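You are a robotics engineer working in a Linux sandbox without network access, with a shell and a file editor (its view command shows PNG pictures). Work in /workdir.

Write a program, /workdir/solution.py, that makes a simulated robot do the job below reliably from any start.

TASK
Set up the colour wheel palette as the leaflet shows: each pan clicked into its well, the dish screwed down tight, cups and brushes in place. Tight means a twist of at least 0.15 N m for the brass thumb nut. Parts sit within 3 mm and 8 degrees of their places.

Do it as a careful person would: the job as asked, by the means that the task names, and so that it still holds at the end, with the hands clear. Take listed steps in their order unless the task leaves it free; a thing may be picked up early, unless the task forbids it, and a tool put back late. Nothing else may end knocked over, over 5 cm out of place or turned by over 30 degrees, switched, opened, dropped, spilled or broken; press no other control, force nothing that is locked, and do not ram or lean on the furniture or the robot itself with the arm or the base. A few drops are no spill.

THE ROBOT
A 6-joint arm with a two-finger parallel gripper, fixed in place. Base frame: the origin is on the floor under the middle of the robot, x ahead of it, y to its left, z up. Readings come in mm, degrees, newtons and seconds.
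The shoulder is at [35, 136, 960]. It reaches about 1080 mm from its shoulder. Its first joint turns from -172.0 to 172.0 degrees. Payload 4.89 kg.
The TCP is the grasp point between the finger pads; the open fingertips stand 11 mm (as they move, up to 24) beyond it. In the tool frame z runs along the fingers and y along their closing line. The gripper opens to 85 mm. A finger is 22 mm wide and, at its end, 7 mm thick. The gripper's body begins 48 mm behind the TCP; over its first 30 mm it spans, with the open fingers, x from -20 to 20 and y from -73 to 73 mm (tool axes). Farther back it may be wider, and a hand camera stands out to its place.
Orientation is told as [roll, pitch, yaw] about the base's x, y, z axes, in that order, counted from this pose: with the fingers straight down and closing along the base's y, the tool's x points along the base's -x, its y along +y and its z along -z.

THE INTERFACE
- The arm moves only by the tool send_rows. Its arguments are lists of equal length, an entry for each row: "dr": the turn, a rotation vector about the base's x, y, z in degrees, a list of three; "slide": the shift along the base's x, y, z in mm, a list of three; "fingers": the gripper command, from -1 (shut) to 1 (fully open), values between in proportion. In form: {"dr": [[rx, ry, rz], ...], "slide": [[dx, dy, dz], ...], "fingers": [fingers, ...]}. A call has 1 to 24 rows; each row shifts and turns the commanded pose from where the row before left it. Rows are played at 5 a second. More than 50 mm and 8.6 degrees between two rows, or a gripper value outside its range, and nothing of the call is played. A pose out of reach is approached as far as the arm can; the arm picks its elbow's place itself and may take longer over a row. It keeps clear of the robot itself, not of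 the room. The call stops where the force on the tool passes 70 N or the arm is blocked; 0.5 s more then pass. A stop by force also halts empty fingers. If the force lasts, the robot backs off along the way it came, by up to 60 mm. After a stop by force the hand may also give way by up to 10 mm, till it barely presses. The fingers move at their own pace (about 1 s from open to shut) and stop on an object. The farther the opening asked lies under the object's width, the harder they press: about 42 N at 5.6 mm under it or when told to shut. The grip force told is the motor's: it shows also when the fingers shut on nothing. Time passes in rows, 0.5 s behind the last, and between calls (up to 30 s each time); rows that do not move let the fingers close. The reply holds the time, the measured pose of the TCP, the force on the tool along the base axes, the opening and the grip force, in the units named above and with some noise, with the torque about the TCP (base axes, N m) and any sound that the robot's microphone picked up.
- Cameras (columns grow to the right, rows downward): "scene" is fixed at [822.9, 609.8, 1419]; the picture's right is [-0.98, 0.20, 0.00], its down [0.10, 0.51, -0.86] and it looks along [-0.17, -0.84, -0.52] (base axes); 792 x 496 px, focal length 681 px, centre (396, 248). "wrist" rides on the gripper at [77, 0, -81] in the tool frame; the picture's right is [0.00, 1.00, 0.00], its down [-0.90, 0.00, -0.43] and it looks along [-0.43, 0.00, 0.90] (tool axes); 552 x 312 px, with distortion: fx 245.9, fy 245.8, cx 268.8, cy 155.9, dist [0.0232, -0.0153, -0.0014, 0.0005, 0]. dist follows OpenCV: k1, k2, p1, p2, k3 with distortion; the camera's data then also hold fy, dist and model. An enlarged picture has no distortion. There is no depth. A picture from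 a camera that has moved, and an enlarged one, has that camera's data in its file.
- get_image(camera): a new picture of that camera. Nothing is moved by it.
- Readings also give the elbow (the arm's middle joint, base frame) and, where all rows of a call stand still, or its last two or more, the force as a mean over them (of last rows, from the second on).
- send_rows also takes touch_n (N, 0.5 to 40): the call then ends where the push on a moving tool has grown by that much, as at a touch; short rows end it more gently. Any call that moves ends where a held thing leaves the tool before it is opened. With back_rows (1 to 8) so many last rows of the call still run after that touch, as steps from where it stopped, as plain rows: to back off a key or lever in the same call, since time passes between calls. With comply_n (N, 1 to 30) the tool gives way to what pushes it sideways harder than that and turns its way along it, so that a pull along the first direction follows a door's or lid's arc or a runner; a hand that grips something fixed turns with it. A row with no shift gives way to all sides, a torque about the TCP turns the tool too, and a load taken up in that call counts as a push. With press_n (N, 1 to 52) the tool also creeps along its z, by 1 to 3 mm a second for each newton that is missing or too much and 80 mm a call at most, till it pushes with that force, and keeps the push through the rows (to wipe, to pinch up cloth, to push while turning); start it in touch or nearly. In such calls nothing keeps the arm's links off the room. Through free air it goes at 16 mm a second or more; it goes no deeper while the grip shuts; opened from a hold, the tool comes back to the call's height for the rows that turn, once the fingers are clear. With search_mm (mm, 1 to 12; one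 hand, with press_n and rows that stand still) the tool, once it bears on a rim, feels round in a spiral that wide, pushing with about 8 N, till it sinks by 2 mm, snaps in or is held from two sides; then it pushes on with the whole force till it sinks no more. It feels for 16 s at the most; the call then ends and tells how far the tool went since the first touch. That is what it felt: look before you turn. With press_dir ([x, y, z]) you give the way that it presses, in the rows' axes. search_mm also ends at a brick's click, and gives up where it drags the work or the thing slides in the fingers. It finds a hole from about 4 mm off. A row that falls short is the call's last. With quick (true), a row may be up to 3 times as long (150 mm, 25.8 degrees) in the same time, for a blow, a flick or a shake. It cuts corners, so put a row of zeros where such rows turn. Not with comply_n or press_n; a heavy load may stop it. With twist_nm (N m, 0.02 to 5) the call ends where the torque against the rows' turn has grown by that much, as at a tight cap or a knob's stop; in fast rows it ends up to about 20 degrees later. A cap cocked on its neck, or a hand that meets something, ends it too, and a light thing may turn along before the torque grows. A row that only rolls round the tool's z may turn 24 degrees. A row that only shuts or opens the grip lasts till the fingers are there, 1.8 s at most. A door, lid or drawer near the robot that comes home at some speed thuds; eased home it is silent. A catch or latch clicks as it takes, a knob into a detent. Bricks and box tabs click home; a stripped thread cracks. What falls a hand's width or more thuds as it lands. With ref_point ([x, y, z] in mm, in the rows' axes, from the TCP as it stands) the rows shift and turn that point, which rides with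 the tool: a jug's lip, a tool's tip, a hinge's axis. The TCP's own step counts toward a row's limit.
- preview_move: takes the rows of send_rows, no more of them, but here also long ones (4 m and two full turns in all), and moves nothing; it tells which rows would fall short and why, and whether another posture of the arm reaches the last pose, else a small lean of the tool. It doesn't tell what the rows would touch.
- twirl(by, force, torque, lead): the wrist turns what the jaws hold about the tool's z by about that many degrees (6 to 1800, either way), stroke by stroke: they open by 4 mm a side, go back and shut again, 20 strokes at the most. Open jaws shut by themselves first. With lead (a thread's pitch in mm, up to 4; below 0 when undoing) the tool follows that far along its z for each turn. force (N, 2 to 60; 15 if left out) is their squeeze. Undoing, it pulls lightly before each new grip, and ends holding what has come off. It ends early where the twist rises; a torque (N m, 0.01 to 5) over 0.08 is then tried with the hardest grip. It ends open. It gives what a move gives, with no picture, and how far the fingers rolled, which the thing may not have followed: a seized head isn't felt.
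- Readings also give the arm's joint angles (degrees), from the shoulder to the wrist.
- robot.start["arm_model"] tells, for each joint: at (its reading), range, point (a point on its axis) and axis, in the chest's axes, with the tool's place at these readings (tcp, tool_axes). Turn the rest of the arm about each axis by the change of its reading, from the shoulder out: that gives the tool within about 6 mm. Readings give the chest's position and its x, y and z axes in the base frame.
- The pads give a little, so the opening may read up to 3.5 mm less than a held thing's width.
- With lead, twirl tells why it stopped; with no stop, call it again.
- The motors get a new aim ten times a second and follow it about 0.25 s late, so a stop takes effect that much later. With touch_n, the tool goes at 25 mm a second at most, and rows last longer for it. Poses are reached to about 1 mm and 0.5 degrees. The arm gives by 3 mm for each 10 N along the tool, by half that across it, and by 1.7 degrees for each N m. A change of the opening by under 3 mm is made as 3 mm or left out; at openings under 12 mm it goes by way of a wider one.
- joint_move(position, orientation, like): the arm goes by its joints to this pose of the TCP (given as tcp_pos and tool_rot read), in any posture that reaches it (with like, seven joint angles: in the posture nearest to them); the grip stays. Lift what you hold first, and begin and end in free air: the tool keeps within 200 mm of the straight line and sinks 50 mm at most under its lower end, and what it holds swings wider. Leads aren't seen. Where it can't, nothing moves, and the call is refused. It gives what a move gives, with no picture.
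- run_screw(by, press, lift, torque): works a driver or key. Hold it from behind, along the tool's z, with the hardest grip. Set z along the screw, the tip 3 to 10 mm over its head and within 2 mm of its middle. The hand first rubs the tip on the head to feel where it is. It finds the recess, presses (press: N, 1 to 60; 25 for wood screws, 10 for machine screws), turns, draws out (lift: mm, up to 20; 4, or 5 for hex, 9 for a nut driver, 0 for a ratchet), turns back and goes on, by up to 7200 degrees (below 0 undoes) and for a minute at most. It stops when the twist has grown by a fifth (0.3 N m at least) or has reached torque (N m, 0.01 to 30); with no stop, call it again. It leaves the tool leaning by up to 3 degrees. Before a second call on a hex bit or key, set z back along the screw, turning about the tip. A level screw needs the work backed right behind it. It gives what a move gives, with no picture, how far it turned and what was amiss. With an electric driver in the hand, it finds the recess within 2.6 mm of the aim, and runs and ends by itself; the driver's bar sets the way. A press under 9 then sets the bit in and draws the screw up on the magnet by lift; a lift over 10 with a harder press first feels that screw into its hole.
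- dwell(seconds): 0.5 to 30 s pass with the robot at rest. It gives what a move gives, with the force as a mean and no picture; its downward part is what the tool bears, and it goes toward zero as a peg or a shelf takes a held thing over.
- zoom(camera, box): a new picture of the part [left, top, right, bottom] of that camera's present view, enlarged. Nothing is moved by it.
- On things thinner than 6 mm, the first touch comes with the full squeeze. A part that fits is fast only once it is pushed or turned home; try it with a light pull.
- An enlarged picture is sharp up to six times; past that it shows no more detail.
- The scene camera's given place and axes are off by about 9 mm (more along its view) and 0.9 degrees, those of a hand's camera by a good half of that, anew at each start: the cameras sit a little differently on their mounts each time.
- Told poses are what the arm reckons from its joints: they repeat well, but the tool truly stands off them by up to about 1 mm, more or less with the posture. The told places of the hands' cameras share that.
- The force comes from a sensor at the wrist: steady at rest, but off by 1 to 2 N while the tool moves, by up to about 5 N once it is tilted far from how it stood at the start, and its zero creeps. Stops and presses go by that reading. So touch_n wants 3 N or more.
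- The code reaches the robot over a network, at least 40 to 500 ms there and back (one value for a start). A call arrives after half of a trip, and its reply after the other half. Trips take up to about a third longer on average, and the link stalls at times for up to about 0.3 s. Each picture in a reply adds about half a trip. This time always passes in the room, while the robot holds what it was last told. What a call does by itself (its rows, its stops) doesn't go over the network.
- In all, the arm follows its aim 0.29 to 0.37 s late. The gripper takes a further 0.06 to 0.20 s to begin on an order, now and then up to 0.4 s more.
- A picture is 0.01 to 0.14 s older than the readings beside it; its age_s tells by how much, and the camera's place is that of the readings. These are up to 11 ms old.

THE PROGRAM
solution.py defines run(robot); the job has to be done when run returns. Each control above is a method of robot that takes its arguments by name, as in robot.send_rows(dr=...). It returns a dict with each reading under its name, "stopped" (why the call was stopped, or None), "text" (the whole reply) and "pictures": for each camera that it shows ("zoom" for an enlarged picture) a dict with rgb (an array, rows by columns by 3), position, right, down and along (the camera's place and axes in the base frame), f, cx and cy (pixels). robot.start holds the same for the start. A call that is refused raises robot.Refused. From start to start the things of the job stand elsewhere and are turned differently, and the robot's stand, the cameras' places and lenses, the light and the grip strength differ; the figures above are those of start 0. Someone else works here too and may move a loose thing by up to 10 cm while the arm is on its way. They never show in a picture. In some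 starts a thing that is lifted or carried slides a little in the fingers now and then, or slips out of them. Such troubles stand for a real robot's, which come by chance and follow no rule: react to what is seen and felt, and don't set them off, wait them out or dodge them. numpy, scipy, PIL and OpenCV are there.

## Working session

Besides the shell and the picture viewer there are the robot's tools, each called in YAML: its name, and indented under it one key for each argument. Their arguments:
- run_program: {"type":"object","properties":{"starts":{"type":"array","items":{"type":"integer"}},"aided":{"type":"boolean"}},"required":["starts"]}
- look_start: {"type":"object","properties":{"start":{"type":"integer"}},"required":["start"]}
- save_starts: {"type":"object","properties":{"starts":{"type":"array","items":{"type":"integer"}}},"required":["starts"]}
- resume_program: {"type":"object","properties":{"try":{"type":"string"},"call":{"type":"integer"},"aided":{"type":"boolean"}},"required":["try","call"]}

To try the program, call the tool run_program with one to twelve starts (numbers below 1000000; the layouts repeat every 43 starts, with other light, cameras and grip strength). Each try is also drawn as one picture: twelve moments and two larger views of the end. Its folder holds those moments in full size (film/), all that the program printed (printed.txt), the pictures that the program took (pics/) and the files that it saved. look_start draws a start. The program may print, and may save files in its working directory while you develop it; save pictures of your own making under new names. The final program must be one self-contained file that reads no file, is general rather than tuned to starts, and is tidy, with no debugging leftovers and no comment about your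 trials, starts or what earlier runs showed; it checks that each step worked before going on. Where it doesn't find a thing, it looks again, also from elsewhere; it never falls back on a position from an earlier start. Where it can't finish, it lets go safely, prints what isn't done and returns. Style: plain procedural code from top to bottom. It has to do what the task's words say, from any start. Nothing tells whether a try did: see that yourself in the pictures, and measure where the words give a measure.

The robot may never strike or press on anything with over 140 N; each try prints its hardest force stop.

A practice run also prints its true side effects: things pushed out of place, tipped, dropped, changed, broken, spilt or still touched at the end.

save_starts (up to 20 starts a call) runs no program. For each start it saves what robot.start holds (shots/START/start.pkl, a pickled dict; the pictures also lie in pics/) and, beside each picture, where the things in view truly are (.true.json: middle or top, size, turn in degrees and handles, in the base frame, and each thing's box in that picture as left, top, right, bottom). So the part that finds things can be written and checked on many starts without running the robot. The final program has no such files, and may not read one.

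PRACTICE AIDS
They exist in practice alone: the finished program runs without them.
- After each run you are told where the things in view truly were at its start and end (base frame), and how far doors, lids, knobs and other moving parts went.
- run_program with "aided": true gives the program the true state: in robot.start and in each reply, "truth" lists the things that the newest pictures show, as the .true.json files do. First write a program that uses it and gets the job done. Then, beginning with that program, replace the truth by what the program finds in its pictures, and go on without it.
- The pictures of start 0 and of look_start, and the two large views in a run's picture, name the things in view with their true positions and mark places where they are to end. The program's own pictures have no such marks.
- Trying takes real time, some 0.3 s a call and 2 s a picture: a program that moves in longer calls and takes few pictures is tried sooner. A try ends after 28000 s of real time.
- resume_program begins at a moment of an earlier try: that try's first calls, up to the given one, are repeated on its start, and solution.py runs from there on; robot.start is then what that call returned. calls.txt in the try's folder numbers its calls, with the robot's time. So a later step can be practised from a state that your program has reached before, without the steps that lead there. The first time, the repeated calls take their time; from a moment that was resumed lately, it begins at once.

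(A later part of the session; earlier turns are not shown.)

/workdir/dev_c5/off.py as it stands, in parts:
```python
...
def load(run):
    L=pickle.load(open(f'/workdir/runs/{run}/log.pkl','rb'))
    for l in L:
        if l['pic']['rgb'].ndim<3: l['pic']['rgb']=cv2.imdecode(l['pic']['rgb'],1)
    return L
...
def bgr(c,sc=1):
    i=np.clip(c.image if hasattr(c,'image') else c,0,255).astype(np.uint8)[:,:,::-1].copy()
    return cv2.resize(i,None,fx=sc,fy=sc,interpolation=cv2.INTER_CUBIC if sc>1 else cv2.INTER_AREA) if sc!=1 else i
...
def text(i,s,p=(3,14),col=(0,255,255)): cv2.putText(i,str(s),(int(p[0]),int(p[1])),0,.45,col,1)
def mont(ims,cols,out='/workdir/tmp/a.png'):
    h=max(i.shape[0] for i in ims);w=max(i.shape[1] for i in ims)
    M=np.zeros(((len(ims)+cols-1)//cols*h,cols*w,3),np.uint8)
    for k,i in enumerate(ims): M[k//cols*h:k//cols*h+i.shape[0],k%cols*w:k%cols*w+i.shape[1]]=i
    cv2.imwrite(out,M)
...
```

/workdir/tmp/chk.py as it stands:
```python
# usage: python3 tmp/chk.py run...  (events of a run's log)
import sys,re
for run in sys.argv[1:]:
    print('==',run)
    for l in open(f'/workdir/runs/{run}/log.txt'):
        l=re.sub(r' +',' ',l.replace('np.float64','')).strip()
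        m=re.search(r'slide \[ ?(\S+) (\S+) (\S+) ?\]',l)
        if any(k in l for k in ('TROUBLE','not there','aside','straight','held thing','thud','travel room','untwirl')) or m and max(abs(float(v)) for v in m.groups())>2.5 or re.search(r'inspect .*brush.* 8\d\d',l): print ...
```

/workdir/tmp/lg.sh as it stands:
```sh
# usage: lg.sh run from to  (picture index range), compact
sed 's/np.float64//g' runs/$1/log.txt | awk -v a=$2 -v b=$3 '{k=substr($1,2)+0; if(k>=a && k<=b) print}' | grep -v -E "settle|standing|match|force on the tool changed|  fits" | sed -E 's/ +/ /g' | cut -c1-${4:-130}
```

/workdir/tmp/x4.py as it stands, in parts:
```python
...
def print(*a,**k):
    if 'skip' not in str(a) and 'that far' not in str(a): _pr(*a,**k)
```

run_program:
  starts: [0,5,6,8,10,11,13,16,17]

```text
start 0: the program ran to its end; ended at 1079 s after 667 calls; force stops 0; side effects: none; picture: runs/025_start0/film.png
truly, at the start (base frame, mm): palette block middle [732.0, -393.0, 774.0], turned -135.0 degrees; mixing dish middle [634.0, -705.0, 759.0], turned 132.0 degrees; water cup middle [541.0, -477.0, 771.0], turned -135.0 degrees; water cup middle [671.0, -598.0, 771.0], turned 154.0 degrees; short red brush middle [470.0, -604.0, 767.0], turned -135.0 degrees; short blue brush middle [522.0, -548.0, 766.0], turned -135.0 degrees; short green brush middle [493.0, -573.0, 764.0], turned -135.0 degrees; round yellow pan middle [841.0, -118.0, 757.0], turned -129.0 degrees; round orange pan middle [921.0, -82.0, 757.0], turned 38.0 degrees; round red pan middle [1007.0, -323.0, 757.0], turned -128.0 degrees; round pink pan middle [1027.0, -154.0, 754.0], turned -146.0 degrees; round purple pan middle [930.0, -404.0, 757.0], turned 8.0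 degrees; round blue pan middle [647.0, -123.0, 748.0], turned -35.0 degrees; round teal pan middle [854.0, -245.0, 757.0], turned -135.0 degrees; round green pan middle [909.0, -145.0, 757.0], turned 22.0 degrees; round beige pan middle [675.0, -181.0, 748.0], turned -57.0 degrees
truly, at the end (base frame, mm): palette block middle [728.0, -394.0, 774.0], turned -135.0 degrees; mixing dish middle [756.0, -365.0, 787.0], turned 122.0 degrees; water cup middle [655.0, -462.0, 793.0], turned -135.0 degrees; water cup middle [611.0, -417.0, 793.0], turned 155.0 degrees; short red brush middle [730.0, -492.0, 854.0], turned -154.0 degrees; short blue brush middle [711.0, -510.0, 851.0], turned -47.0 degrees; short green brush middle [693.0, -528.0, 848.0], turned -55.0 degrees; round yellow pan middle [810.0, -419.0, 780.0], turned -128.0 degrees; round orange pan middle [776.0, -439.0, 780.0], turned -3.0 degrees; round red pan middle [737.0, -439.0, 780.0], turned -53.0 degrees; round pink pan middle [703.0, -419.0, 780.0], turned -144.0 degrees; round purple pan middle [683.0, -385.0, 780.0], turned -72.0 degrees; round blue pan middle [683.0, -346.0, 780.0], turned -35.0 degrees; round teal pan middle [703.0, -312.0, 780.0], turned 175.0 degrees; round green pan middle [737.0, -292.0, 780.0], turned -8.0 degrees; round beige pan middle [776.0, -292.0, 780.0], turned -87.0 degrees
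real 1008 pics 268
SUMMARY done 19

start 5: the program ran to its end; ended at 1159 s after 645 calls; force stops 0; side effects: none; picture: runs/025_start5/film.png
truly, at the start (base frame, mm): palette block middle [661.0, -322.0, 774.0], turned -135.0 degrees; mixing dish middle [513.0, -663.0, 759.0], turned -167.0 degrees; water cup middle [488.0, -403.0, 771.0], turned 47.0 degrees; water cup middle [573.0, -524.0, 771.0], turned 41.0 degrees; short red brush middle [400.0, -533.0, 767.0], turned -135.0 degrees; short blue brush middle [451.0, -477.0, 766.0], turned -135.0 degrees; short green brush middle [422.0, -502.0, 764.0], turned -135.0 degrees; round yellow pan middle [486.0, -187.0, 748.0], turned 122.0 degrees; round orange pan middle [890.0, -48.0, 757.0], turned -154.0 degrees; round red pan middle [987.0, -212.0, 757.0], turned 177.0 degrees; round pink pan middle [954.0, -269.0, 754.0], turned 121.0 degrees; round purple pan middle [871.0, -262.0, 757.0], turned -135.0 degrees; round blue pan middle [861.0, -106.0, 757.0], turned 114.0 degrees; round teal pan middle [783.0, -174.0, 757.0], turned -135.0 degrees; round green pan middle [915.0, -130.0, 757.0], turned -135.0 degrees; round beige pan middle [756.0, -52.0, 757.0], turned 166.0 degrees
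truly, at the end (base frame, mm): palette block middle [657.0, -320.0, 774.0], turned -134.0 degrees; mixing dish middle [684.0, -292.0, 787.0], turned -157.0 degrees; water cup middle [584.0, -389.0, 793.0], turned 47.0 degrees; water cup middle [540.0, -346.0, 793.0], turned 42.0 degrees; short red brush middle [659.0, -418.0, 854.0], turned -144.0 degrees; short blue brush middle [641.0, -436.0, 851.0], turned -55.0 degrees; short green brush middle [624.0, -456.0, 848.0], turned -57.0 degrees; round yellow pan middle [739.0, -345.0, 780.0], turned 123.0 degrees; round orange pan middle [705.0, -365.0, 780.0], turned 167.0 degrees; round red pan middle [666.0, -365.0, 780.0], turned 92.0 degrees; round pink pan middle [631.0, -346.0, 780.0], turned 124.0 degrees; round purple pan middle [611.0, -312.0, 780.0], turned -134.0 degrees; round blue pan middle [611.0, -273.0, 780.0], turned 95.0 degrees; round teal pan middle [630.0, -238.0, 780.0], turned 176.0 degrees; round green pan middle [664.0, -218.0, 780.0], turned -164.0 degrees; round beige pan middle [703.0, -218.0, 780.0], turned 136.0 degrees
real 1022 pics 281
SUMMARY done 19 183 nut: the fingers met something

start 6: the program ran to its end; ended at 1074 s after 617 calls; force stops 0; side effects: none; picture: runs/025_start6/film.png
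truly, at the start (base frame, mm): palette block middle [697.0, -428.0, 774.0], turned -135.0 degrees; mixing dish middle [554.0, -735.0, 759.0], turned -164.0 degrees; water cup middle [506.0, -513.0, 771.0], turned -135.0 degrees; water cup middle [589.0, -607.0, 771.0], turned -175.0 degrees; short red brush middle [435.0, -639.0, 767.0], turned -135.0 degrees; short blue brush middle [487.0, -583.0, 766.0], turned -135.0 degrees; short green brush middle [458.0, -608.0, 764.0], turned -135.0 degrees; round yellow pan middle [808.0, -202.0, 757.0], turned 79.0 degrees; round orange pan middle [885.0, -165.0, 757.0], turned -114.0 degrees; round red pan middle [974.0, -308.0, 757.0], turned 11.0 degrees; round pink pan middle [1069.0, -267.0, 754.0], turned 37.0 degrees; round purple pan middle [921.0, -345.0, 757.0], turned 138.0 degrees; round blue pan middle [621.0, -306.0, 754.0], turned 163.0 degrees; round teal pan middle [819.0, -280.0, 757.0], turned -135.0 degrees; round green pan middle [938.0, -204.0, 757.0], turned -10.0 degrees; round beige pan middle [626.0, -185.0, 748.0], turned -94.0 degrees
truly, at the end (base frame, mm): palette block middle [695.0, -428.0, 774.0], turned -135.0 degrees; mixing dish middle [723.0, -401.0, 787.0], turned -175.0 degrees; water cup middle [577.0, -452.0, 793.0], turned -135.0 degrees; water cup middle [622.0, -496.0, 793.0], turned -175.0 degrees; short red brush middle [696.0, -526.0, 854.0], turned -164.0 degrees; short blue brush middle [678.0, -545.0, 851.0], turned -71.0 degrees; short green brush middle [660.0, -563.0, 848.0], turned -49.0 degrees; round yellow pan middle [777.0, -454.0, 780.0], turned 78.0 degrees; round orange pan middle [743.0, -474.0, 780.0], turned -63.0 degrees; round red pan middle [703.0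, -474.0, 780.0], turned 101.0 degrees; round pink pan middle [669.0, -454.0, 780.0], turned 14.0 degrees; round purple pan middle [650.0, -420.0, 780.0], turned 113.0 degrees; round blue pan middle [650.0, -380.0, 780.0], turned 120.0 degrees; round teal pan middle [670.0, -346.0, 780.0], turned -165.0 degrees; round green pan middle [704.0, -327.0, 780.0], turned -20.0 degrees; round beige pan middle [743.0, -327.0, 780.0], turned -124.0 degrees
real 1007 pics 247
SUMMARY done 19

start 8: the program ran to its end; ended at 1268 s after 620 calls; force stops 0; side effects: none; picture: runs/025_start8/film.png
truly, at the start (base frame, mm): palette block middle [626.0, -357.0, 774.0], turned -135.0 degrees; mixing dish middle [545.0, -675.0, 758.0], turned -115.0 degrees; water cup middle [427.0, -453.0, 771.0], turned 82.0 degrees; water cup middle [491.0, -499.0, 771.0], turned -135.0 degrees; short red brush middle [365.0, -568.0, 767.0], turned -135.0 degrees; short blue brush middle [416.0, -512.0, 766.0], turned -135.0 degrees; short green brush middle [387.0, -537.0, 764.0], turned -135.0 degrees; round yellow pan middle [534.0, -252.0, 754.0], turned -146.0 degrees; round orange pan middle [804.0, -53.0, 757.0], turned 144.0 degrees; round red pan middle [907.0, -158.0, 757.0], turned 116.0 degrees; round pink pan middle [993.0, -213.0, 757.0], turned -66.0 degrees; round purple pan middle [724.0, -460.0, 757.0], turned -40.0 degrees; round blue pan middle [640.0, -31.0, 748.0], turned -18.0 degrees; round teal pan middle [789.0, -235.0, 757.0], turned 180.0 degrees; round green pan middle [459.0, -182.0, 748.0], turned 177.0 degrees; round beige pan middle [715.0, -182.0, 757.0], turned 67.0 degrees
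truly, at the end (base frame, mm): palette block middle [623.0, -358.0, 774.0], turned -135.0 degrees; mixing dish middle [652.0, -329.0, 787.0], turned -103.0 degrees; water cup middle [506.0, -383.0, 793.0], turned 82.0 degrees; water cup middle [550.0, -427.0, 793.0], turned -135.0 degrees; short red brush middle [625.0, -455.0, 854.0], turned -148.0 degrees; short blue brush middle [607.0, -475.0, 851.0], turned -45.0 degrees; short green brush middle [588.0, -493.0, 848.0], turned -54.0 degrees; round yellow pan middle [705.0, -383.0, 780.0], turned -147.0 degrees; round orange pan middle [671.0, -403.0, 780.0], turned -154.0 degrees; round red pan middle [632.0, -403.0, 780.0], turned -173.0 degrees; round pink pan middle [598.0, -384.0, 780.0], turned -106.0 degrees; round purple pan middle [578.0, -350.0, 780.0], turned 0.0 degrees; round blue pan middle [578.0, -310.0, 780.0], turned -18.0 degrees; round teal pan middle [597.0, -276.0, 780.0], turned 170.0 degrees; round green pan middle [631.0, -256.0, 780.0], turned -132.0 degrees; round beige pan middle [671.0, -256.0, 780.0], turned 67.0 degrees
real 1063 pics 268
SUMMARY done 19

start 10: the program ran to its end; ended at 1079 s after 648 calls; force stops 0; side effects: none; picture: runs/025_start10/film.png
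truly, at the start (base frame, mm): palette block middle [645.0, 290.0, 774.0], turned -90.0 degrees; mixing dish middle [815.0, -63.0, 757.0], turned -51.0 degrees; water cup middle [570.0, 95.0, 771.0], turned -90.0 degrees; water cup middle [720.0, 103.0, 771.0], turned -139.0 degrees; short red brush middle [609.0, -44.0, 767.0], turned -90.0 degrees; short blue brush middle [606.0, 32.0, 766.0], turned -90.0 degrees; short green brush middle [603.0, -6.0, 764.0], turned -90.0 degrees; round yellow pan middle [393.0, 372.0, 748.0], turned -94.0 degrees; round orange pan middle [638.0, 658.0, 757.0], turned 39.0 degrees; round red pan middle [719.0, 666.0, 755.0], turned -27.0 degrees; round pink pan middle [787.0, 649.0, 757.0], turned -62.0 degrees; round purple pan middle [800.0, 185.0, 757.0], turned 54.0 degrees; round blue pan middle [678.0, 582.0, 757.0], turned -156.0 degrees; round teal pan middle [627.0, 481.0, 757.0], turned -90.0 degrees; round green pan middle [450.0, 521.0, 748.0], turned 101.0 degrees; round beige pan middle [537.0, 495.0, 757.0], turned 7.0 degrees
truly, at the end (base frame, mm): palette block middle [645.0, 290.0, 774.0], turned -90.0 degrees; mixing dish middle [646.0, 330.0, 787.0], turned -49.0 degrees; water cup middle [580.0, 190.0, 793.0], turned -90.0 degrees; water cup middle [642.0, 190.0, 793.0], turned -139.0 degrees; short red brush middle [715.0, 222.0, 854.0], turned -110.0 degrees; short blue brush middle [716.0, 196.0, 851.0], turned -13.0 degrees; short green brush middle [716.0, 170.0, 848.0], turned -7.0 degrees; round yellow pan middle [721.0, 330.0, 780.0], turned -94.0 degrees; round orange pan middle [711.0, 292.0, 780.0], turned 19.0 degrees; round red pan middle [683.0, 264.0, 780.0], turned -53.0 degrees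; round pink pan middle [645.0, 254.0, 780.0], turned -107.0 degrees; round purple pan middle [607.0, 264.0, 780.0], turned 101.0 degrees; round blue pan middle [580.0, 292.0, 780.0], turned -156.0 degrees; round teal pan middle [569.0, 330.0, 780.0], turned -110.0 degrees; round green pan middle [580.0, 368.0, 780.0], turned 71.0 degrees; round beige pan middle [608.0, 396.0, 780.0], turned -23.0 degrees
real 1012 pics 275
SUMMARY done 19 155 dish: lost; 229 green brush: lost

start 11: the program ran to its end; ended at 973 s after 576 calls; force stops 0; side effects: none; picture: runs/025_start11/film.png
truly, at the start (base frame, mm): palette block middle [645.0, 290.0, 774.0], turned -90.0 degrees; mixing dish middle [788.0, -87.0, 758.0], turned -114.0 degrees; water cup middle [570.0, 95.0, 771.0], turned -90.0 degrees; water cup middle [662.0, 88.0, 771.0], turned 28.0 degrees; short red brush middle [609.0, -44.0, 767.0], turned -90.0 degrees; short blue brush middle [606.0, 32.0, 766.0], turned -90.0 degrees; short green brush middle [603.0, -6.0, 764.0], turned -90.0 degrees; round yellow pan middle [463.0, 215.0, 748.0], turned -146.0 degrees; round orange pan middle [463.0, 495.0, 748.0], turned -108.0 degrees; round red pan middle [792.0, 657.0, 757.0], turned -109.0 degrees; round pink pan middle [776.0, 537.0, 757.0], turned -72.0 degrees; round purple pan middle [779.0, 421.0, 757.0], turned -24.0 degrees; round blue pan middle [566.0, 527.0, 757.0], turned 164.0 degrees; round teal pan middle [693.0, 471.0, 757.0], turned -134.0 degrees; round green pan middle [644.0, 640.0, 757.0], turned -100.0 degrees; round beige pan middle [666.0, 545.0, 757.0], turned -66.0 degrees
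truly, at the end (base frame, mm): palette block middle [646.0, 290.0, 774.0], turned -90.0 degrees; mixing dish middle [646.0, 329.0, 787.0], turned -114.0 degrees; water cup middle [581.0, 189.0, 793.0], turned -90.0 degrees; water cup middle [643.0, 190.0, 793.0], turned 27.0 degrees; short red brush middle [716.0, 222.0, 854.0], turned -100.0 degrees; short blue brush middle [716.0, 197.0, 851.0], turned 0.0 degrees; short green brush middle [717.0, 171.0, 848.0], turned 11.0 degrees; round yellow pan middle [721.0, 330.0, 780.0], turned -146.0 degrees; round orange pan middle [711.0, 292.0, 780.0], turned -58.0 degrees; round red pan middle [684.0, 264.0, 780.0], turned -69.0 degrees; round pink pan middle [646.0, 254.0, 780.0], turned -101.0 degrees; round purple pan middle [608.0, 264.0, 780.0], turned -73.0 degrees; round blue pan middle [580.0, 291.0, 780.0], turned 154.0 degrees; round teal pan middle [569.0, 329.0, 780.0], turned -164.0 degrees; round green pan middle [579.0, 367.0, 780.0], turned -50.0 degrees; round beige pan middle [607.0, 395.0, 780.0], turned -65.0 degrees
real 949 pics 244
SUMMARY done 19

start 13: the program ran to its end; ended at 1102 s after 716 calls; force stops 0; side effects: none; picture: runs/025_start13/film.png
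truly, at the start (base frame, mm): palette block middle [732.0, -393.0, 774.0], turned -135.0 degrees; mixing dish middle [585.0, -719.0, 759.0], turned 174.0 degrees; water cup middle [476.0, -360.0, 762.0], turned -162.0 degrees; water cup middle [606.0, -561.0, 771.0], turned 60.0 degrees; short red brush middle [470.0, -604.0, 767.0], turned -135.0 degrees; short blue brush middle [522.0, -548.0, 766.0], turned -135.0 degrees; short green brush middle [493.0, -573.0, 764.0], turned -135.0 degrees; round yellow pan middle [608.0, -234.0, 748.0], turned 28.0 degrees; round orange pan middle [602.0, -111.0, 748.0], turned 81.0 degrees; round red pan middle [1012.0, -291.0, 757.0], turned -102.0 degrees; round pink pan middle [1092.0, -216.0, 754.0], turned -147.0 degrees; round purple pan middle [942.0, -333.0, 757.0], turned -135.0 degrees; round blue pan middle [716.0, -29.0, 748.0], turned -76.0 degrees; round teal pan middle [883.0, -288.0, 757.0], turned 17.0 degrees; round green pan middle [1003.0, -178.0, 757.0], turned -6.0 degrees; round beige pan middle [693.0, -120.0, 748.0], turned 76.0 degrees
truly, at the end (base frame, mm): palette block middle [727.0, -394.0, 774.0], turned -135.0 degrees; mixing dish middle [756.0, -366.0, 787.0], turned 163.0 degrees; water cup middle [610.0, -419.0, 793.0], turned -142.0 degrees; water cup middle [654.0, -462.0, 793.0], turned 53.0 degrees; short red brush middle [729.0, -492.0, 854.0], turned -155.0 degrees; short blue brush middle [711.0, -510.0, 851.0], turned -51.0 degrees; short green brush middle [692.0, -529.0, 848.0], turned -46.0 degrees; round yellow pan middle [809.0, -419.0, 780.0], turned 28.0 degrees; round orange pan middle [775.0, -439.0, 780.0], turned 132.0 degrees; round red pan middle [736.0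, -439.0, 780.0], turned 165.0 degrees; round pink pan middle [702.0, -420.0, 780.0], turned -39.0 degrees; round purple pan middle [682.0, -386.0, 780.0], turned -159.0 degrees; round blue pan middle [682.0, -346.0, 780.0], turned -75.0 degrees; round teal pan middle [701.0, -312.0, 780.0], turned -13.0 degrees; round green pan middle [735.0, -293.0, 780.0], turned -75.0 degrees; round beige pan middle [775.0, -292.0, 780.0], turned 47.0 degrees
real 1066 pics 291
SUMMARY done 19 87 pink pan: lost; 208 rear cup: it has moved

start 16: the program ran to its end; ended at 1114 s after 631 calls; force stops 0; side effects: none; picture: runs/025_start16/film.png
truly, at the start (base frame, mm): palette block middle [696.0, -357.0, 774.0], turned -135.0 degrees; mixing dish middle [579.0, -671.0, 759.0], turned -115.0 degrees; water cup middle [492.0, -437.0, 771.0], turned 97.0 degrees; water cup middle [562.0, -499.0, 771.0], turned -135.0 degrees; short red brush middle [435.0, -568.0, 767.0], turned -135.0 degrees; short blue brush middle [487.0, -512.0, 766.0], turned -135.0 degrees; short green brush middle [458.0, -537.0, 764.0], turned -135.0 degrees; round yellow pan middle [539.0, -190.0, 748.0], turned -24.0 degrees; round orange pan middle [853.0, -125.0, 757.0], turned -149.0 degrees; round red pan middle [1068.0, -225.0, 754.0], turned 19.0 degrees; round pink pan middle [980.0, -292.0, 757.0], turned 56.0 degrees; round purple pan middle [744.0, -528.0, 757.0], turned -119.0 degrees; round blue pan middle [834.0, -24.0, 754.0], turned -5.0 degrees; round teal pan middle [872.0, -400.0, 757.0], turned -86.0 degrees; round green pan middle [933.0, -119.0, 757.0], turned -174.0 degrees; round beige pan middle [653.0, -173.0, 748.0], turned -48.0 degrees
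truly, at the end (base frame, mm): palette block middle [694.0, -358.0, 774.0], turned -135.0 degrees; mixing dish middle [721.0, -330.0, 787.0], turned -124.0 degrees; water cup middle [577.0, -383.0, 793.0], turned 98.0 degrees; water cup middle [620.0, -427.0, 793.0], turned -135.0 degrees; short red brush middle [695.0, -456.0, 854.0], turned -154.0 degrees; short blue brush middle [677.0, -474.0, 851.0], turned -43.0 degrees; short green brush middle [659.0, -492.0, 848.0], turned -44.0 degrees; round yellow pan middle [776.0, -383.0, 780.0], turned -23.0 degrees; round orange pan middle [742.0, -403.0, 780.0], turned -98.0 degrees; round red pan middle [702.0, -403.0, 780.0], turned 73.0 degrees; round pink pan middle [668.0, -384.0, 780.0], turned 61.0 degrees; round purple pan middle [648.0, -350.0, 780.0], turned -118.0 degrees; round blue pan middle [648.0, -310.0, 780.0], turned -11.0 degrees; round teal pan middle [668.0, -276.0, 780.0], turned -81.0 degrees; round green pan middle [702.0, -256.0, 780.0], turned 176.0 degrees; round beige pan middle [741.0, -256.0, 780.0], turned 13.0 degrees
real 1014 pics 269
SUMMARY done 19

start 17: the program ran to its end; ended at 1142 s after 678 calls; force stops 0; side effects: none; picture: runs/025_start17/film.png
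truly, at the start (base frame, mm): palette block middle [697.0, -357.0, 774.0], turned -135.0 degrees; mixing dish middle [549.0, -687.0, 759.0], turned -165.0 degrees; water cup middle [506.0, -442.0, 771.0], turned -135.0 degrees; water cup middle [608.0, -554.0, 771.0], turned 128.0 degrees; short red brush middle [435.0, -568.0, 767.0], turned -135.0 degrees; short blue brush middle [487.0, -512.0, 766.0], turned -135.0 degrees; short green brush middle [458.0, -537.0, 764.0], turned -135.0 degrees; round yellow pan middle [881.0, -164.0, 757.0], turned 140.0 degrees; round orange pan middle [863.0, -78.0, 757.0], turned -135.0 degrees; round red pan middle [1015.0, -139.0, 754.0], turned 21.0 degrees; round pink pan middle [1042.0, -221.0, 757.0], turned -23.0 degrees; round purple pan middle [878.0, -383.0, 757.0], turned -47.0 degrees; round blue pan middle [760.0, -99.0, 754.0], turned 164.0 degrees; round teal pan middle [819.0, -209.0, 757.0], turned -135.0 degrees; round green pan middle [887.0, -30.0, 757.0], turned 27.0 degrees; round beige pan middle [830.0, -130.0, 757.0], turned 40.0 degrees
truly, at the end (base frame, mm): palette block middle [695.0, -359.0, 774.0], turned -135.0 degrees; mixing dish middle [723.0, -331.0, 787.0], turned -153.0 degrees; water cup middle [621.0, -427.0, 793.0], turned -135.0 degrees; water cup middle [577.0, -383.0, 793.0], turned 128.0 degrees; short red brush middle [696.0, -457.0, 854.0], turned -146.0 degrees; short blue brush middle [678.0, -474.0, 851.0], turned -47.0 degrees; short green brush middle [660.0, -493.0, 848.0], turned -44.0 degrees; round yellow pan middle [777.0, -384.0, 780.0], turned 140.0 degrees; round orange pan middle [743.0, -404.0, 780.0], turned -95.0 degrees; round red pan middle [704.0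, -404.0, 780.0], turned 17.0 degrees; round pink pan middle [670.0, -384.0, 780.0], turned -44.0 degrees; round purple pan middle [650.0, -350.0, 780.0], turned -101.0 degrees; round blue pan middle [650.0, -311.0, 780.0], turned 159.0 degrees; round teal pan middle [670.0, -277.0, 780.0], turned -155.0 degrees; round green pan middle [704.0, -257.0, 780.0], turned -3.0 degrees; round beige pan middle [743.0, -257.0, 780.0], turned 10.0 degrees
real 1054 pics 274
SUMMARY done 19
```

```bash
cd /workdir && cat tmp/t9.py; python3 tmp/t9.py $(cd runs; ls -d 025_*); python3 tmp/chk.py 025_start5 025_start10 025_start13 | cut -c1-110; grep -h weight runs/025*/log.txt | awk '{print $4}' | sort -n | awk '{a[NR]=$1} END{print a[1],a[int(NR/2)],a[int(NR*.95)],a[NR-1],a[NR]}'
```

```text
exec(open('/workdir/dev/off.py').read())
import re,sys
for run in sys.argv[1:]:
    T=open(f'/workdir/runs/{run}/log.txt').read().replace('np.float64','').split('\n'); out=[]; 
    for i,l in enumerate(T):
        m=re.search(r'lower (\w+ pan) \[(.*?)\] (\w+)',l)
        if not m: continue
        z=float(m.group(2).split()[2]); name=m.group(1); s=''; vis=None
        for l2 in T[i+1:i+14]:
            if 'search_mm' in l2: s+='S'
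            if "40.0" in l2 and 'press' in l2: s+='P'
            m2=re.search(r'inspect '+name+r' \[(.*?)\]',l2)
            if m2: vis=np.array([float(v) for v in m2.group(1).split()])-HOMES[name]; break
        out.append(f"{z:.0f}{s}({vis[0]:.1f},{vis[1]:.1f})" if vis is not None else f'{z:.0f}{s}')
    print(run[4:],' '.join(out))
start0 3S(1.6,-0.6) 4S(0.4,-0.3) 4S(0.4,-0.1) 4S(0.1,-0.3) 1(0.1,0.1) 4S(1.7,-1.4) 1(-0.4,0.0) 4S(-0.0,-0.2) 4S(0.0,-0.2) 1(0.1,0.0) 4S(-0.2,-0.0) 4S(-0.3,-0.0)
start10 4S(0.2,-0.3) 0(-0.1,0.2) 4S(0.1,-0.4) 3(-0.4,0.1) 5S(-0.2,-0.1) 1(-0.3,0.0) 1(-0.3,0.1) 1(-0.2,0.6) 1(0.0,0.5) 1(0.3,0.3) 2(0.6,0.1) 4S(0.3,-0.1)
start11 4S(0.6,0.0) 4S(0.2,-0.0) 1(-0.7,-0.4) 4S(-0.3,1.6) 1(-0.4,1.2) 1(0.0,0.4) 4S(2.1,0.6) 4S(0.3,-0.1) 4S(-1.7,-1.1) 4S(-0.6,-1.0) 4S(-0.3,-0.4) 1(-0.3,-0.4)
start13 4S(-0.2,-0.2) 3S(0.5,0.3) 5S(0.4,-0.0) 1(0.1,-0.2) 4S(-0.6,-0.1) 1(-0.3,0.2) 1(-0.1,0.3) 4S(-0.0,0.2) 4S(2.4,0.1) 3S(1.3,-1.8) 2(-0.3,-0.2) 4S(0.4,0.3)
start16 2(0.1,0.1) 1(0.4,0.2) 1(-0.4,-0.0) 3S(1.3,-1.0) 3S(0.4,-0.0) 3S(2.1,-0.4) 1(-0.3,-0.3) 4S(-0.1,-0.3) 4S(0.2,0.1) 1(0.2,0.0) 1(0.4,-0.1) 3S(-0.1,0.3)
start17 1(-0.1,0.4) 4S(-0.5,0.2) 2(0.1,0.3) 4S(0.0,-0.2) 4S(-0.2,0.1) 2(0.0,-0.1) 1(0.1,0.2) 1(-0.0,0.0) 3S(1.2,-0.3) 5S(0.6,-0.2) 4S(1.1,-0.2) 2(0.4,0.1)
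start5 1(0.3,0.2) 3(-0.3,-0.4) 1(-0.1,0.3) 1(0.0,-0.2) 1(-0.0,-0.1) 3S(0.2,-2.3) 4S(0.1,-0.5) 1(-0.1,-0.2) 1(-0.4,0.0) 4S(1.5,-1.8) 2(0.3,-0.2) 3S(-0.1,-0.9)
start6 1(-0.1,-0.3) 4S(0.1,0.1) 4S(1.1,-0.3) 4S(0.6,-0.1) 3S(0.9,-0.6) 4S(-0.4,-0.5) 4S(0.2,-0.1) 4S(0.2,0.1) 4S(0.0,0.0) 1(0.3,0.4) 1(0.1,0.1) 1(0.3,-0.1)
start8 5S(0.5,-0.6) 4S(2.0,-0.2) 1(0.2,-0.3) 4S(-2.1,1.4) 3S(-0.0,-0.0) 2(0.0,0.1) 4S(2.2,-1.9) 1(0.4,-0.2) 1(0.3,0.0) 1(0.1,0.1) 3(-0.4,0.1) 1(-0.1,-0.1)
== 025_start5
[79 172] aside red pan [-343. -165. 771.] tilt 20
[87 215] not there pink pan
[97 251] aside pink pan [-340. -171. 767.] tilt 40
[183 630] TROUBLE nut the fingers met something
[224 967] inspect red brush [ 65.1 73.8 875.1] tilt 3 sup 0.51
[231 986] straight [ 0.1 0. -1.8] [2.2, 3.4, 0.2]
[234 995] inspect red brush [ 67.6 70.6 874.8] tilt 1 sup 0.54
[242 1037] inspect blue brush [ 97.3 69.1 874.5] tilt 2 sup 0.42
[249 1058] straight [-0.3 0. -2.7] [0.4, 2.3, 0.3]
[253 1070] inspect blue brush [ 93.3 70.1 875.1] tilt 1 sup 0.58
[262 1122] inspect green brush [120.3 70.2 875.3] tilt 1 sup 0.45
[275 1142] inspect red brush [ 67.8 70.1 874.8] tilt 0 sup 0.55
[278 1148] inspect blue brush [ 93.6 70.2 875. ] tilt 1 sup 0.47
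[281 1155] inspect green brush [119.8 71.8 875.7] tilt 0 sup 0.61
== 025_start10
[79 155] aside red pan [-329. -186. 767.] tilt 45
[90 222] aside pink pan [-334. -181. 770.] tilt 20
[155 522] STOP stopped in row 7: the held thing left the tool; the commanded pose is [732.0, 37.6, 865.6]
[155 522] TROUBLE dish it is not in the fingers
[157 526] not there dish
[217 901] inspect red brush [ 67.4 70.2 874.9] tilt 1 sup 0.57
[225 944] inspect blue brush [ 94. 69.3 875.3] tilt 1 sup 0.47
[229 967] STOP stopped in row 7: the held thing left the tool; the commanded pose is [638.6, 38.8, 848.3]
[229 967] TROUBLE green brush it is not in the fingers
[231 972] not there green brush
[256 1046] inspect green brush [120.2 68.9 875.7] tilt 0 sup 0.49
[269 1064] inspect red brush [ 67.7 69.1 875.2] tilt 1 sup 0.66
[272 1070] inspect blue brush [ 94.4 69.3 875.6] tilt 0 sup 0.7
[275 1075] inspect green brush [119.9 69.3 875.9] tilt 0 sup 0.7
== 025_start13
[77 141] aside red pan [-263. -169. 769.] tilt 30
[87 203] STOP stopped in row 3: the held thing left the tool; the commanded pose is [1081.8, -215.2, 797.1]
[87 203] TROUBLE pink pan it is not in the fingers
[92 233] aside pink pan [-255. -150. 771.] tilt 50
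[102 286] aside purple pan [-238. -162. 771.] tilt 10
[124 397] aside green pan [-262. -166. 770.] tilt 20
[158 515] aside grey pan [ -44. -182. 771.] tilt 10
[208 843] TROUBLE rear cup it has moved
[210 846] not there rear cup
[219 860] not there rear cup
[252 972] inspect red brush [ 68. 69.4 874.9] tilt 1 sup 0.54
[260 1014] inspect blue brush [ 92.4 70.4 874.6] tilt 1 sup 0.41
[268 1054] inspect green brush [119.5 70.7 875. ] tilt 1 sup 0.62
[281 1070] inspect red brush [ 67.3 67.4 875. ] tilt 3 sup 0.57
[282 1080] straight [-0.3 -0.1 -1.5] [1.4, -1.0, -1.6]
[285 1088] inspect red brush [ 68.1 70.4 874.9] tilt 1 sup 0.5
[288 1093] inspect blue brush [ 93.9 69.2 875.3] tilt 1 sup 0.6
[291 1098] inspect green brush [119.7 70.9 875.7] tilt 2 sup 0.58
-0.5 0.8 1.4 2.1 2.2
```

```bash
cd /workdir && grep -E "lower|press|DONE|block \[" runs/025_start0/log.txt | sed 's/np.float64//g; s/  */ /g' | cut -c1-140 | head -60
```

```text
[31 32] block [ 731.89 -392.64 0. -135.09 0.03 -5.24 -6.73 0.5 0.09 -0.17] inl 642 685
[66 86] lower yellow pan [-0.1 0. 3.4] False [0.5, 0.8, -0.2]
[66 94] press {'press_n': 24.0, 'search_mm': 3.0} [-38.3 75.5 787.7] True [2.8, 2.2, -0.9]
[68 99] DONE yellow pan 0.8
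[72 118] lower orange pan [0. 0.3 4.2] False [0.0, 0.0, 0.0]
[72 122] press {'press_n': 24.0, 'search_mm': 3.0} [ -1.3 65.4 787.9] True [-0.3, 0.2, 3.7]
[74 127] DONE orange pan 0.3
[83 186] lower red pan [ 0.1 -0.2 3.7] False [-0.4, 0.1, 0.5]
[83 189] press {'press_n': 24.0, 'search_mm': 3.0} [ 26.2 37.6 787.8] True [0.8, 0.3, 1.4]
[85 194] DONE red pan 0.2
[94 242] lower pink pan [ 0.1 -0. 4.1] False [-0.1, 0.2, 0.4]
[94 245] press {'press_n': 24.0, 'search_mm': 3.0} [ 36.5 -0.6 787.9] True [-0.4, 0.9, 4.0]
[96 250] DONE pink pan 0.1
[105 310] lower purple pan [-0.3 0.3 0.9] False [0.3, -0.1, 1.1]
[105 312] press {'press_n': 24.0} [ 25.5 -38.7 787.8] True [-5.1, 5.9, 21.9]
[107 317] DONE purple pan 0.1
[111 335] lower blue pan [-0.2 -0.2 3.9] False [0.2, 0.7, -0.3]
[111 341] press {'press_n': 24.0, 'search_mm': 3.0} [ -0.5 -67.6 788.3] True [1.3, -0.2, -1.6]
[119 352] block [ 728.62 -393.26 0. -135.1 0.03 -5.24 -6.73 0.5 0.09 -0.17] inl 142 144
[119 352] DONE blue pan 0.1
[123 371] lower teal pan [0.2 0.4 1. ] False [0.1, -0.1, 0.6]
[123 372] press {'press_n': 24.0} [-40.1 -75.9 787.7] True [-5.0, 3.8, 21.4]
[125 378] DONE teal pan 0.2
[129 396] lower green pan [-0.2 0.3 3.7] False [0.2, 0.0, -0.1]
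[129 398] press {'press_n': 24.0, 'search_mm': 3.0} [-78.2 -66.5 787.7] True [0.5, 0.4, 1.5]
[131 403] DONE green pan 0.1
[135 420] lower beige pan [ 0.4 -0.2 4.3] False [-0.3, 0.5, 0.9]
[135 424] press {'press_n': 24.0, 'search_mm': 3.0} [-105.8 -38.5 788.1] True [-0.1, 0.2, 1.7]
[137 429] DONE beige pan 0.1
[141 449] lower brown pan [-0.3 0.1 1. ] False [0.1, 0.2, 1.2]
[141 450] press {'press_n': 24.0} [-115.7 -0. 787.8] True [-5.7, 3.3, 21.8]
[143 456] DONE brown pan 0.0
[152 503] lower grey pan [-0.1 -0.1 4.3] False [0.4, 0.6, 0.7]
[152 505] press {'press_n': 24.0, 'search_mm': 3.0} [-106. 37.7 788.6] True [-0.2, 0.6, 3.3]
[154 510] DONE grey pan 0.1
[158 529] lower black pan [ 0.4 -0.1 3.7] False [0.1, 0.0, 1.1]
[158 532] press {'press_n': 24.0, 'search_mm': 3.0} [-78. 66. 788.] True [-2.2, 1.2, 3.5]
[160 537] DONE black pan 0.1
[166 541] block [ 728.4 -393.33 0. -135.08 0.03 -5.24 -6.73 0.5 0.09 -0.17] inl 140 142
[171 566] lower dish [ 0. -0. -0.5] False [0.4, 0.6, 0.9]
[173 570] DONE dish 1.0
[178 594] lower nut [-0. -0. 3.5] False [0.2, 0.7, -0.4]
[178 600] press {'press_n': 8.0, 'search_mm': 3.0} [-39.9 -0.3 815.8] False [-2.9, 1.7, 1.2]
[182 805] DONE nut 0.1
[188 813] block [ 728.48 -393.82 0. -135.08 0.03 -5.24 -6.73 0.5 0.09 -0.17] inl 143 145
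[192 834] lower rear cup [ 0. 0.1 -0.3] False [0.7, 0.2, 1.7]
[194 839] DONE rear cup 0.4
[198 859] lower front cup [-0.1 0.1 0. ] False [1.0, 0.5, 1.5]
[200 864] DONE front cup 0.7
[206 866] block [ 728.46 -393.71 0. -135.06 0.03 -5.24 -6.73 0.5 0.09 -0.17] inl 128 130
[211 896] lower red brush [-0.1 0.1 -0.7] False [1.2, 3.2, -2.2]
[214 904] DONE red brush 1.3
[220 945] lower blue brush [-0. -0.3 -0.4] False [0.7, 0.6, 1.4]
[223 953] DONE blue brush 0.9
[228 982] lower green brush [-0. 0.3 -0.6] False [1.5, 1.1, 0.4]
[237 994] block [ 728.4 -393.64 0. -135.06 0.03 -5.24 -6.73 0.5 0.09 -0.17] inl 112 112
[249 1049] DONE green brush 0.3
[255 1053] block [ 728.65 -393.79 0. -135.04 0.03 -5.24 -6.73 0.5 0.09 -0.17] inl 113 113
[257 1056] DONE rear cup 0.4
[259 1058] DONE front cup 0.6
```

```bash
cd /workdir && grep -h heard runs/025*/log.txt | sed 's/^\[[0-9 ]*\] //' | sed -E 's/[0-9.]+/N/g' | sort | uniq -c | sort -rn | head; for r in runs/025*; do echo -n "$(grep -c -E 'heard.*(snap|click)' $r/log.txt) "; done; echo; grep -h STOP runs/025*/log.txt | sed 's/^\[[0-9 ]*\] //' | sed -E 's/-?[0-9.]+/N/g' | cut -c1-75| sort | uniq -c | sort -rn | head; sh tmp/lg.sh 025_start5 178 190 150
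```

```text
    108 ['heard: snap']
12 12 12 12 12 12 12 12 12 
    144 STOP stopped in row N: the force on the tool changed by as much as was aske
     60 STOP stopped in row N: the force on the tool changed by as much as was ask 
     59 STOP stopped in row N: it sank and bears again, or is held from two sides; 
      3 STOP stopped in row N: the held thing left the tool; the commanded pose is 
[179 614] inspect dish [-40.4 -0.6 797. ] tilt 0 sup 0.97
[179 614] DONE dish 0.7
[182 622] two [0.9, 0.9, 0.43, 0.37, 0.33, 0.16, 0.3, 0.28, 0.41]
[182 622] inspect nut [ 36.4 133. 776.4] tilt 1 sup 0.9
[182 622] pick nut lean 0 tilt 1 at [ 37. 133. 789.] open 42.0 depth -13
[183 627] still [ 0.1 -0.2 0.1] 0.88
[183 630] TROUBLE nut the fingers met something
[186 637] two [0.92, 0.92, 0.47, 0.29, 0.27, 0.27, 0.34, 0.32, 0.24]
[186 637] inspect nut [ 36.2 133.1 776.1] tilt 1 sup 0.92
[186 637] pick nut lean 0 tilt 1 at [ 36. 133. 789.] open 42.0 depth -13
[187 643] still [-0. -0.1 0.1] 0.89
[187 649] weight 0.7
[188 654] slide [ 0. -0. 0.5] 0.6 0.9
[188 657] lower nut [ 0.2 -0.1 -0.7] False [0.3, 0.0, 0.0]
[188 711] twirl 720.0 None [684.8, -290.7, 827.9] [-0.11, 0.05, -0.01]
[188 766] twirl 720.0 None [684.3, -290.4, 825.5] [0.04, -0.01, -0.01]
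[188 821] twirl 720.0 None [684.6, -290.9, 822.5] [-0.05, 0.04, -0.01]
[188 835] twirl 8.0 the twist at the wrist rose to the torque asked for [685.0, -290.8, 822.7] [-0.01, 0.03, -0.01]
```

```bash
cd /workdir && grep -E "^\[183 " runs/025_start5/log.txt | cut -c1-200; python3 - <<'E'
exec(open('/workdir/dev/off.py').read())
L=load('025_start5')
for k in (182,183,186): print(k,L[k]['tag'],L[k]['r'])
ims=[]
for k in (179,180,182,183,186):
    i=bgr(L[k]['pic']['rgb'],.6); text(i,f"{k}"); ims.append(i)
mont(ims,3)
E
cat dev/off.py
```

```text
[183 627]   still [ 0.1 -0.2  0.1] 0.88
[183 630] STOP stopped in row 7: the force on the tool changed by as much as was aske [726.5, -438.7, 793.2]
[183 630] TROUBLE nut the fingers met something
182 close_up/grip/pick {'t': 626.7, 'tcp_pos': [727.0, -438.9, 819.6], 'tool_rot': [-0.4, 1.1, -134.2], 'width': 42.0}
183 measure/inspect/put_in_place {'t': 632.9, 'tcp_pos': [710.2, -455.4, 856.0], 'tool_rot': [-0.2, -0.3, -134.2], 'width': 42.0}
186 close_up/grip/pick {'t': 643.2, 'tcp_pos': [728.2, -437.2, 818.7], 'tool_rot': [-0.9, -0.5, -84.3], 'width': 42.0}
import sys,pickle,glob
src=''.join(open(f).read() for f in sorted(glob.glob('/workdir/dev/p[0-9].py')))
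exec(compile(src,'sol','exec'))
def dbg(*a): print(*a)
def dbg_pic(p): pass
np.set_printoptions(suppress=True,linewidth=170,precision=3)
def load(run):
    L=pickle.load(open(f'/workdir/runs/{run}/log.pkl','rb'))
    for l in L:
        if l['pic']['rgb'].ndim<3: l['pic']['rgb']=cv2.imdecode(l['pic']['rgb'],1)
    return L
def setup(l,start=0):
    arm.correction=l['corr'].copy(); kit.origin,kit.yaw=l['kit']; arm.shoulder=np.array([60,0,960.]); arm.offset=np.zeros(3); arm.reading=l['r']
    arm.robot=SimpleNamespace(start=pickle.load(open('/workdir/shots/0/start.pkl','rb')))
def bgr(c,sc=1):
    i=np.clip(c.image if hasattr(c,'image') else c,0,255).astype(np.uint8)[:,:,::-1].copy()
    return cv2.resize(i,None,fx=sc,fy=sc,interpolation=cv2.INTER_CUBIC if sc>1 else cv2.INTER_AREA) if sc!=1 else i
def dots(i,px,col=(0,255,0),sc=1,r=1):
    for u,v in np.reshape(px,(-1,2)):
        if np.isfinite(u+v) and abs(u)+abs(v)<1e5: cv2.circle(i,(int(((u+.5)*sc-.5)*16),int(((v+.5)*sc-.5)*16)),int(r*16),col,-1,cv2.LINE_AA,4)
def text(i,s,p=(3,14),col=(0,255,255)): cv2.putText(i,str(s),(int(p[0]),int(p[1])),0,.45,col,1)
def mont(ims,cols,out='/workdir/tmp/a.png'):
    h=max(i.shape[0] for i in ims);w=max(i.shape[1] for i in ims)
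    M=np.zeros(((len(ims)+cols-1)//cols*h,cols*w,3),np.uint8)
    for k,i in enumerate(ims): M[k//cols*h:k//cols*h+i.shape[0],k%cols*w:k%cols*w+i.shape[1]]=i
    cv2.imwrite(out,M)
def cam(l,corr=None):
    c=camera_of(l['pic']); c.image*=l.get('gains',getattr(arm,'gains',1)); return corrected(c,l['corr'] if corr is None else corr)
def truth(s):
    import json
    d=json.load(open(f'/workdir/shots/{s}/pics/000_scene.true.json')); return d if isinstance(d,list) else d['things']
def overlay(i,v,t,sc=1,col=(0,255,0)):
    sh=SHAPES[t.kind]; sp=spokes_of(t.axis,36)
    rings=[(0,sh.edge)] if sh.edge else [r for p in sh.parts for r in p]
    for d,r in rings: dots(i,project(v,t.top-d*t.axis+sp*r),col,sc,.8)
```

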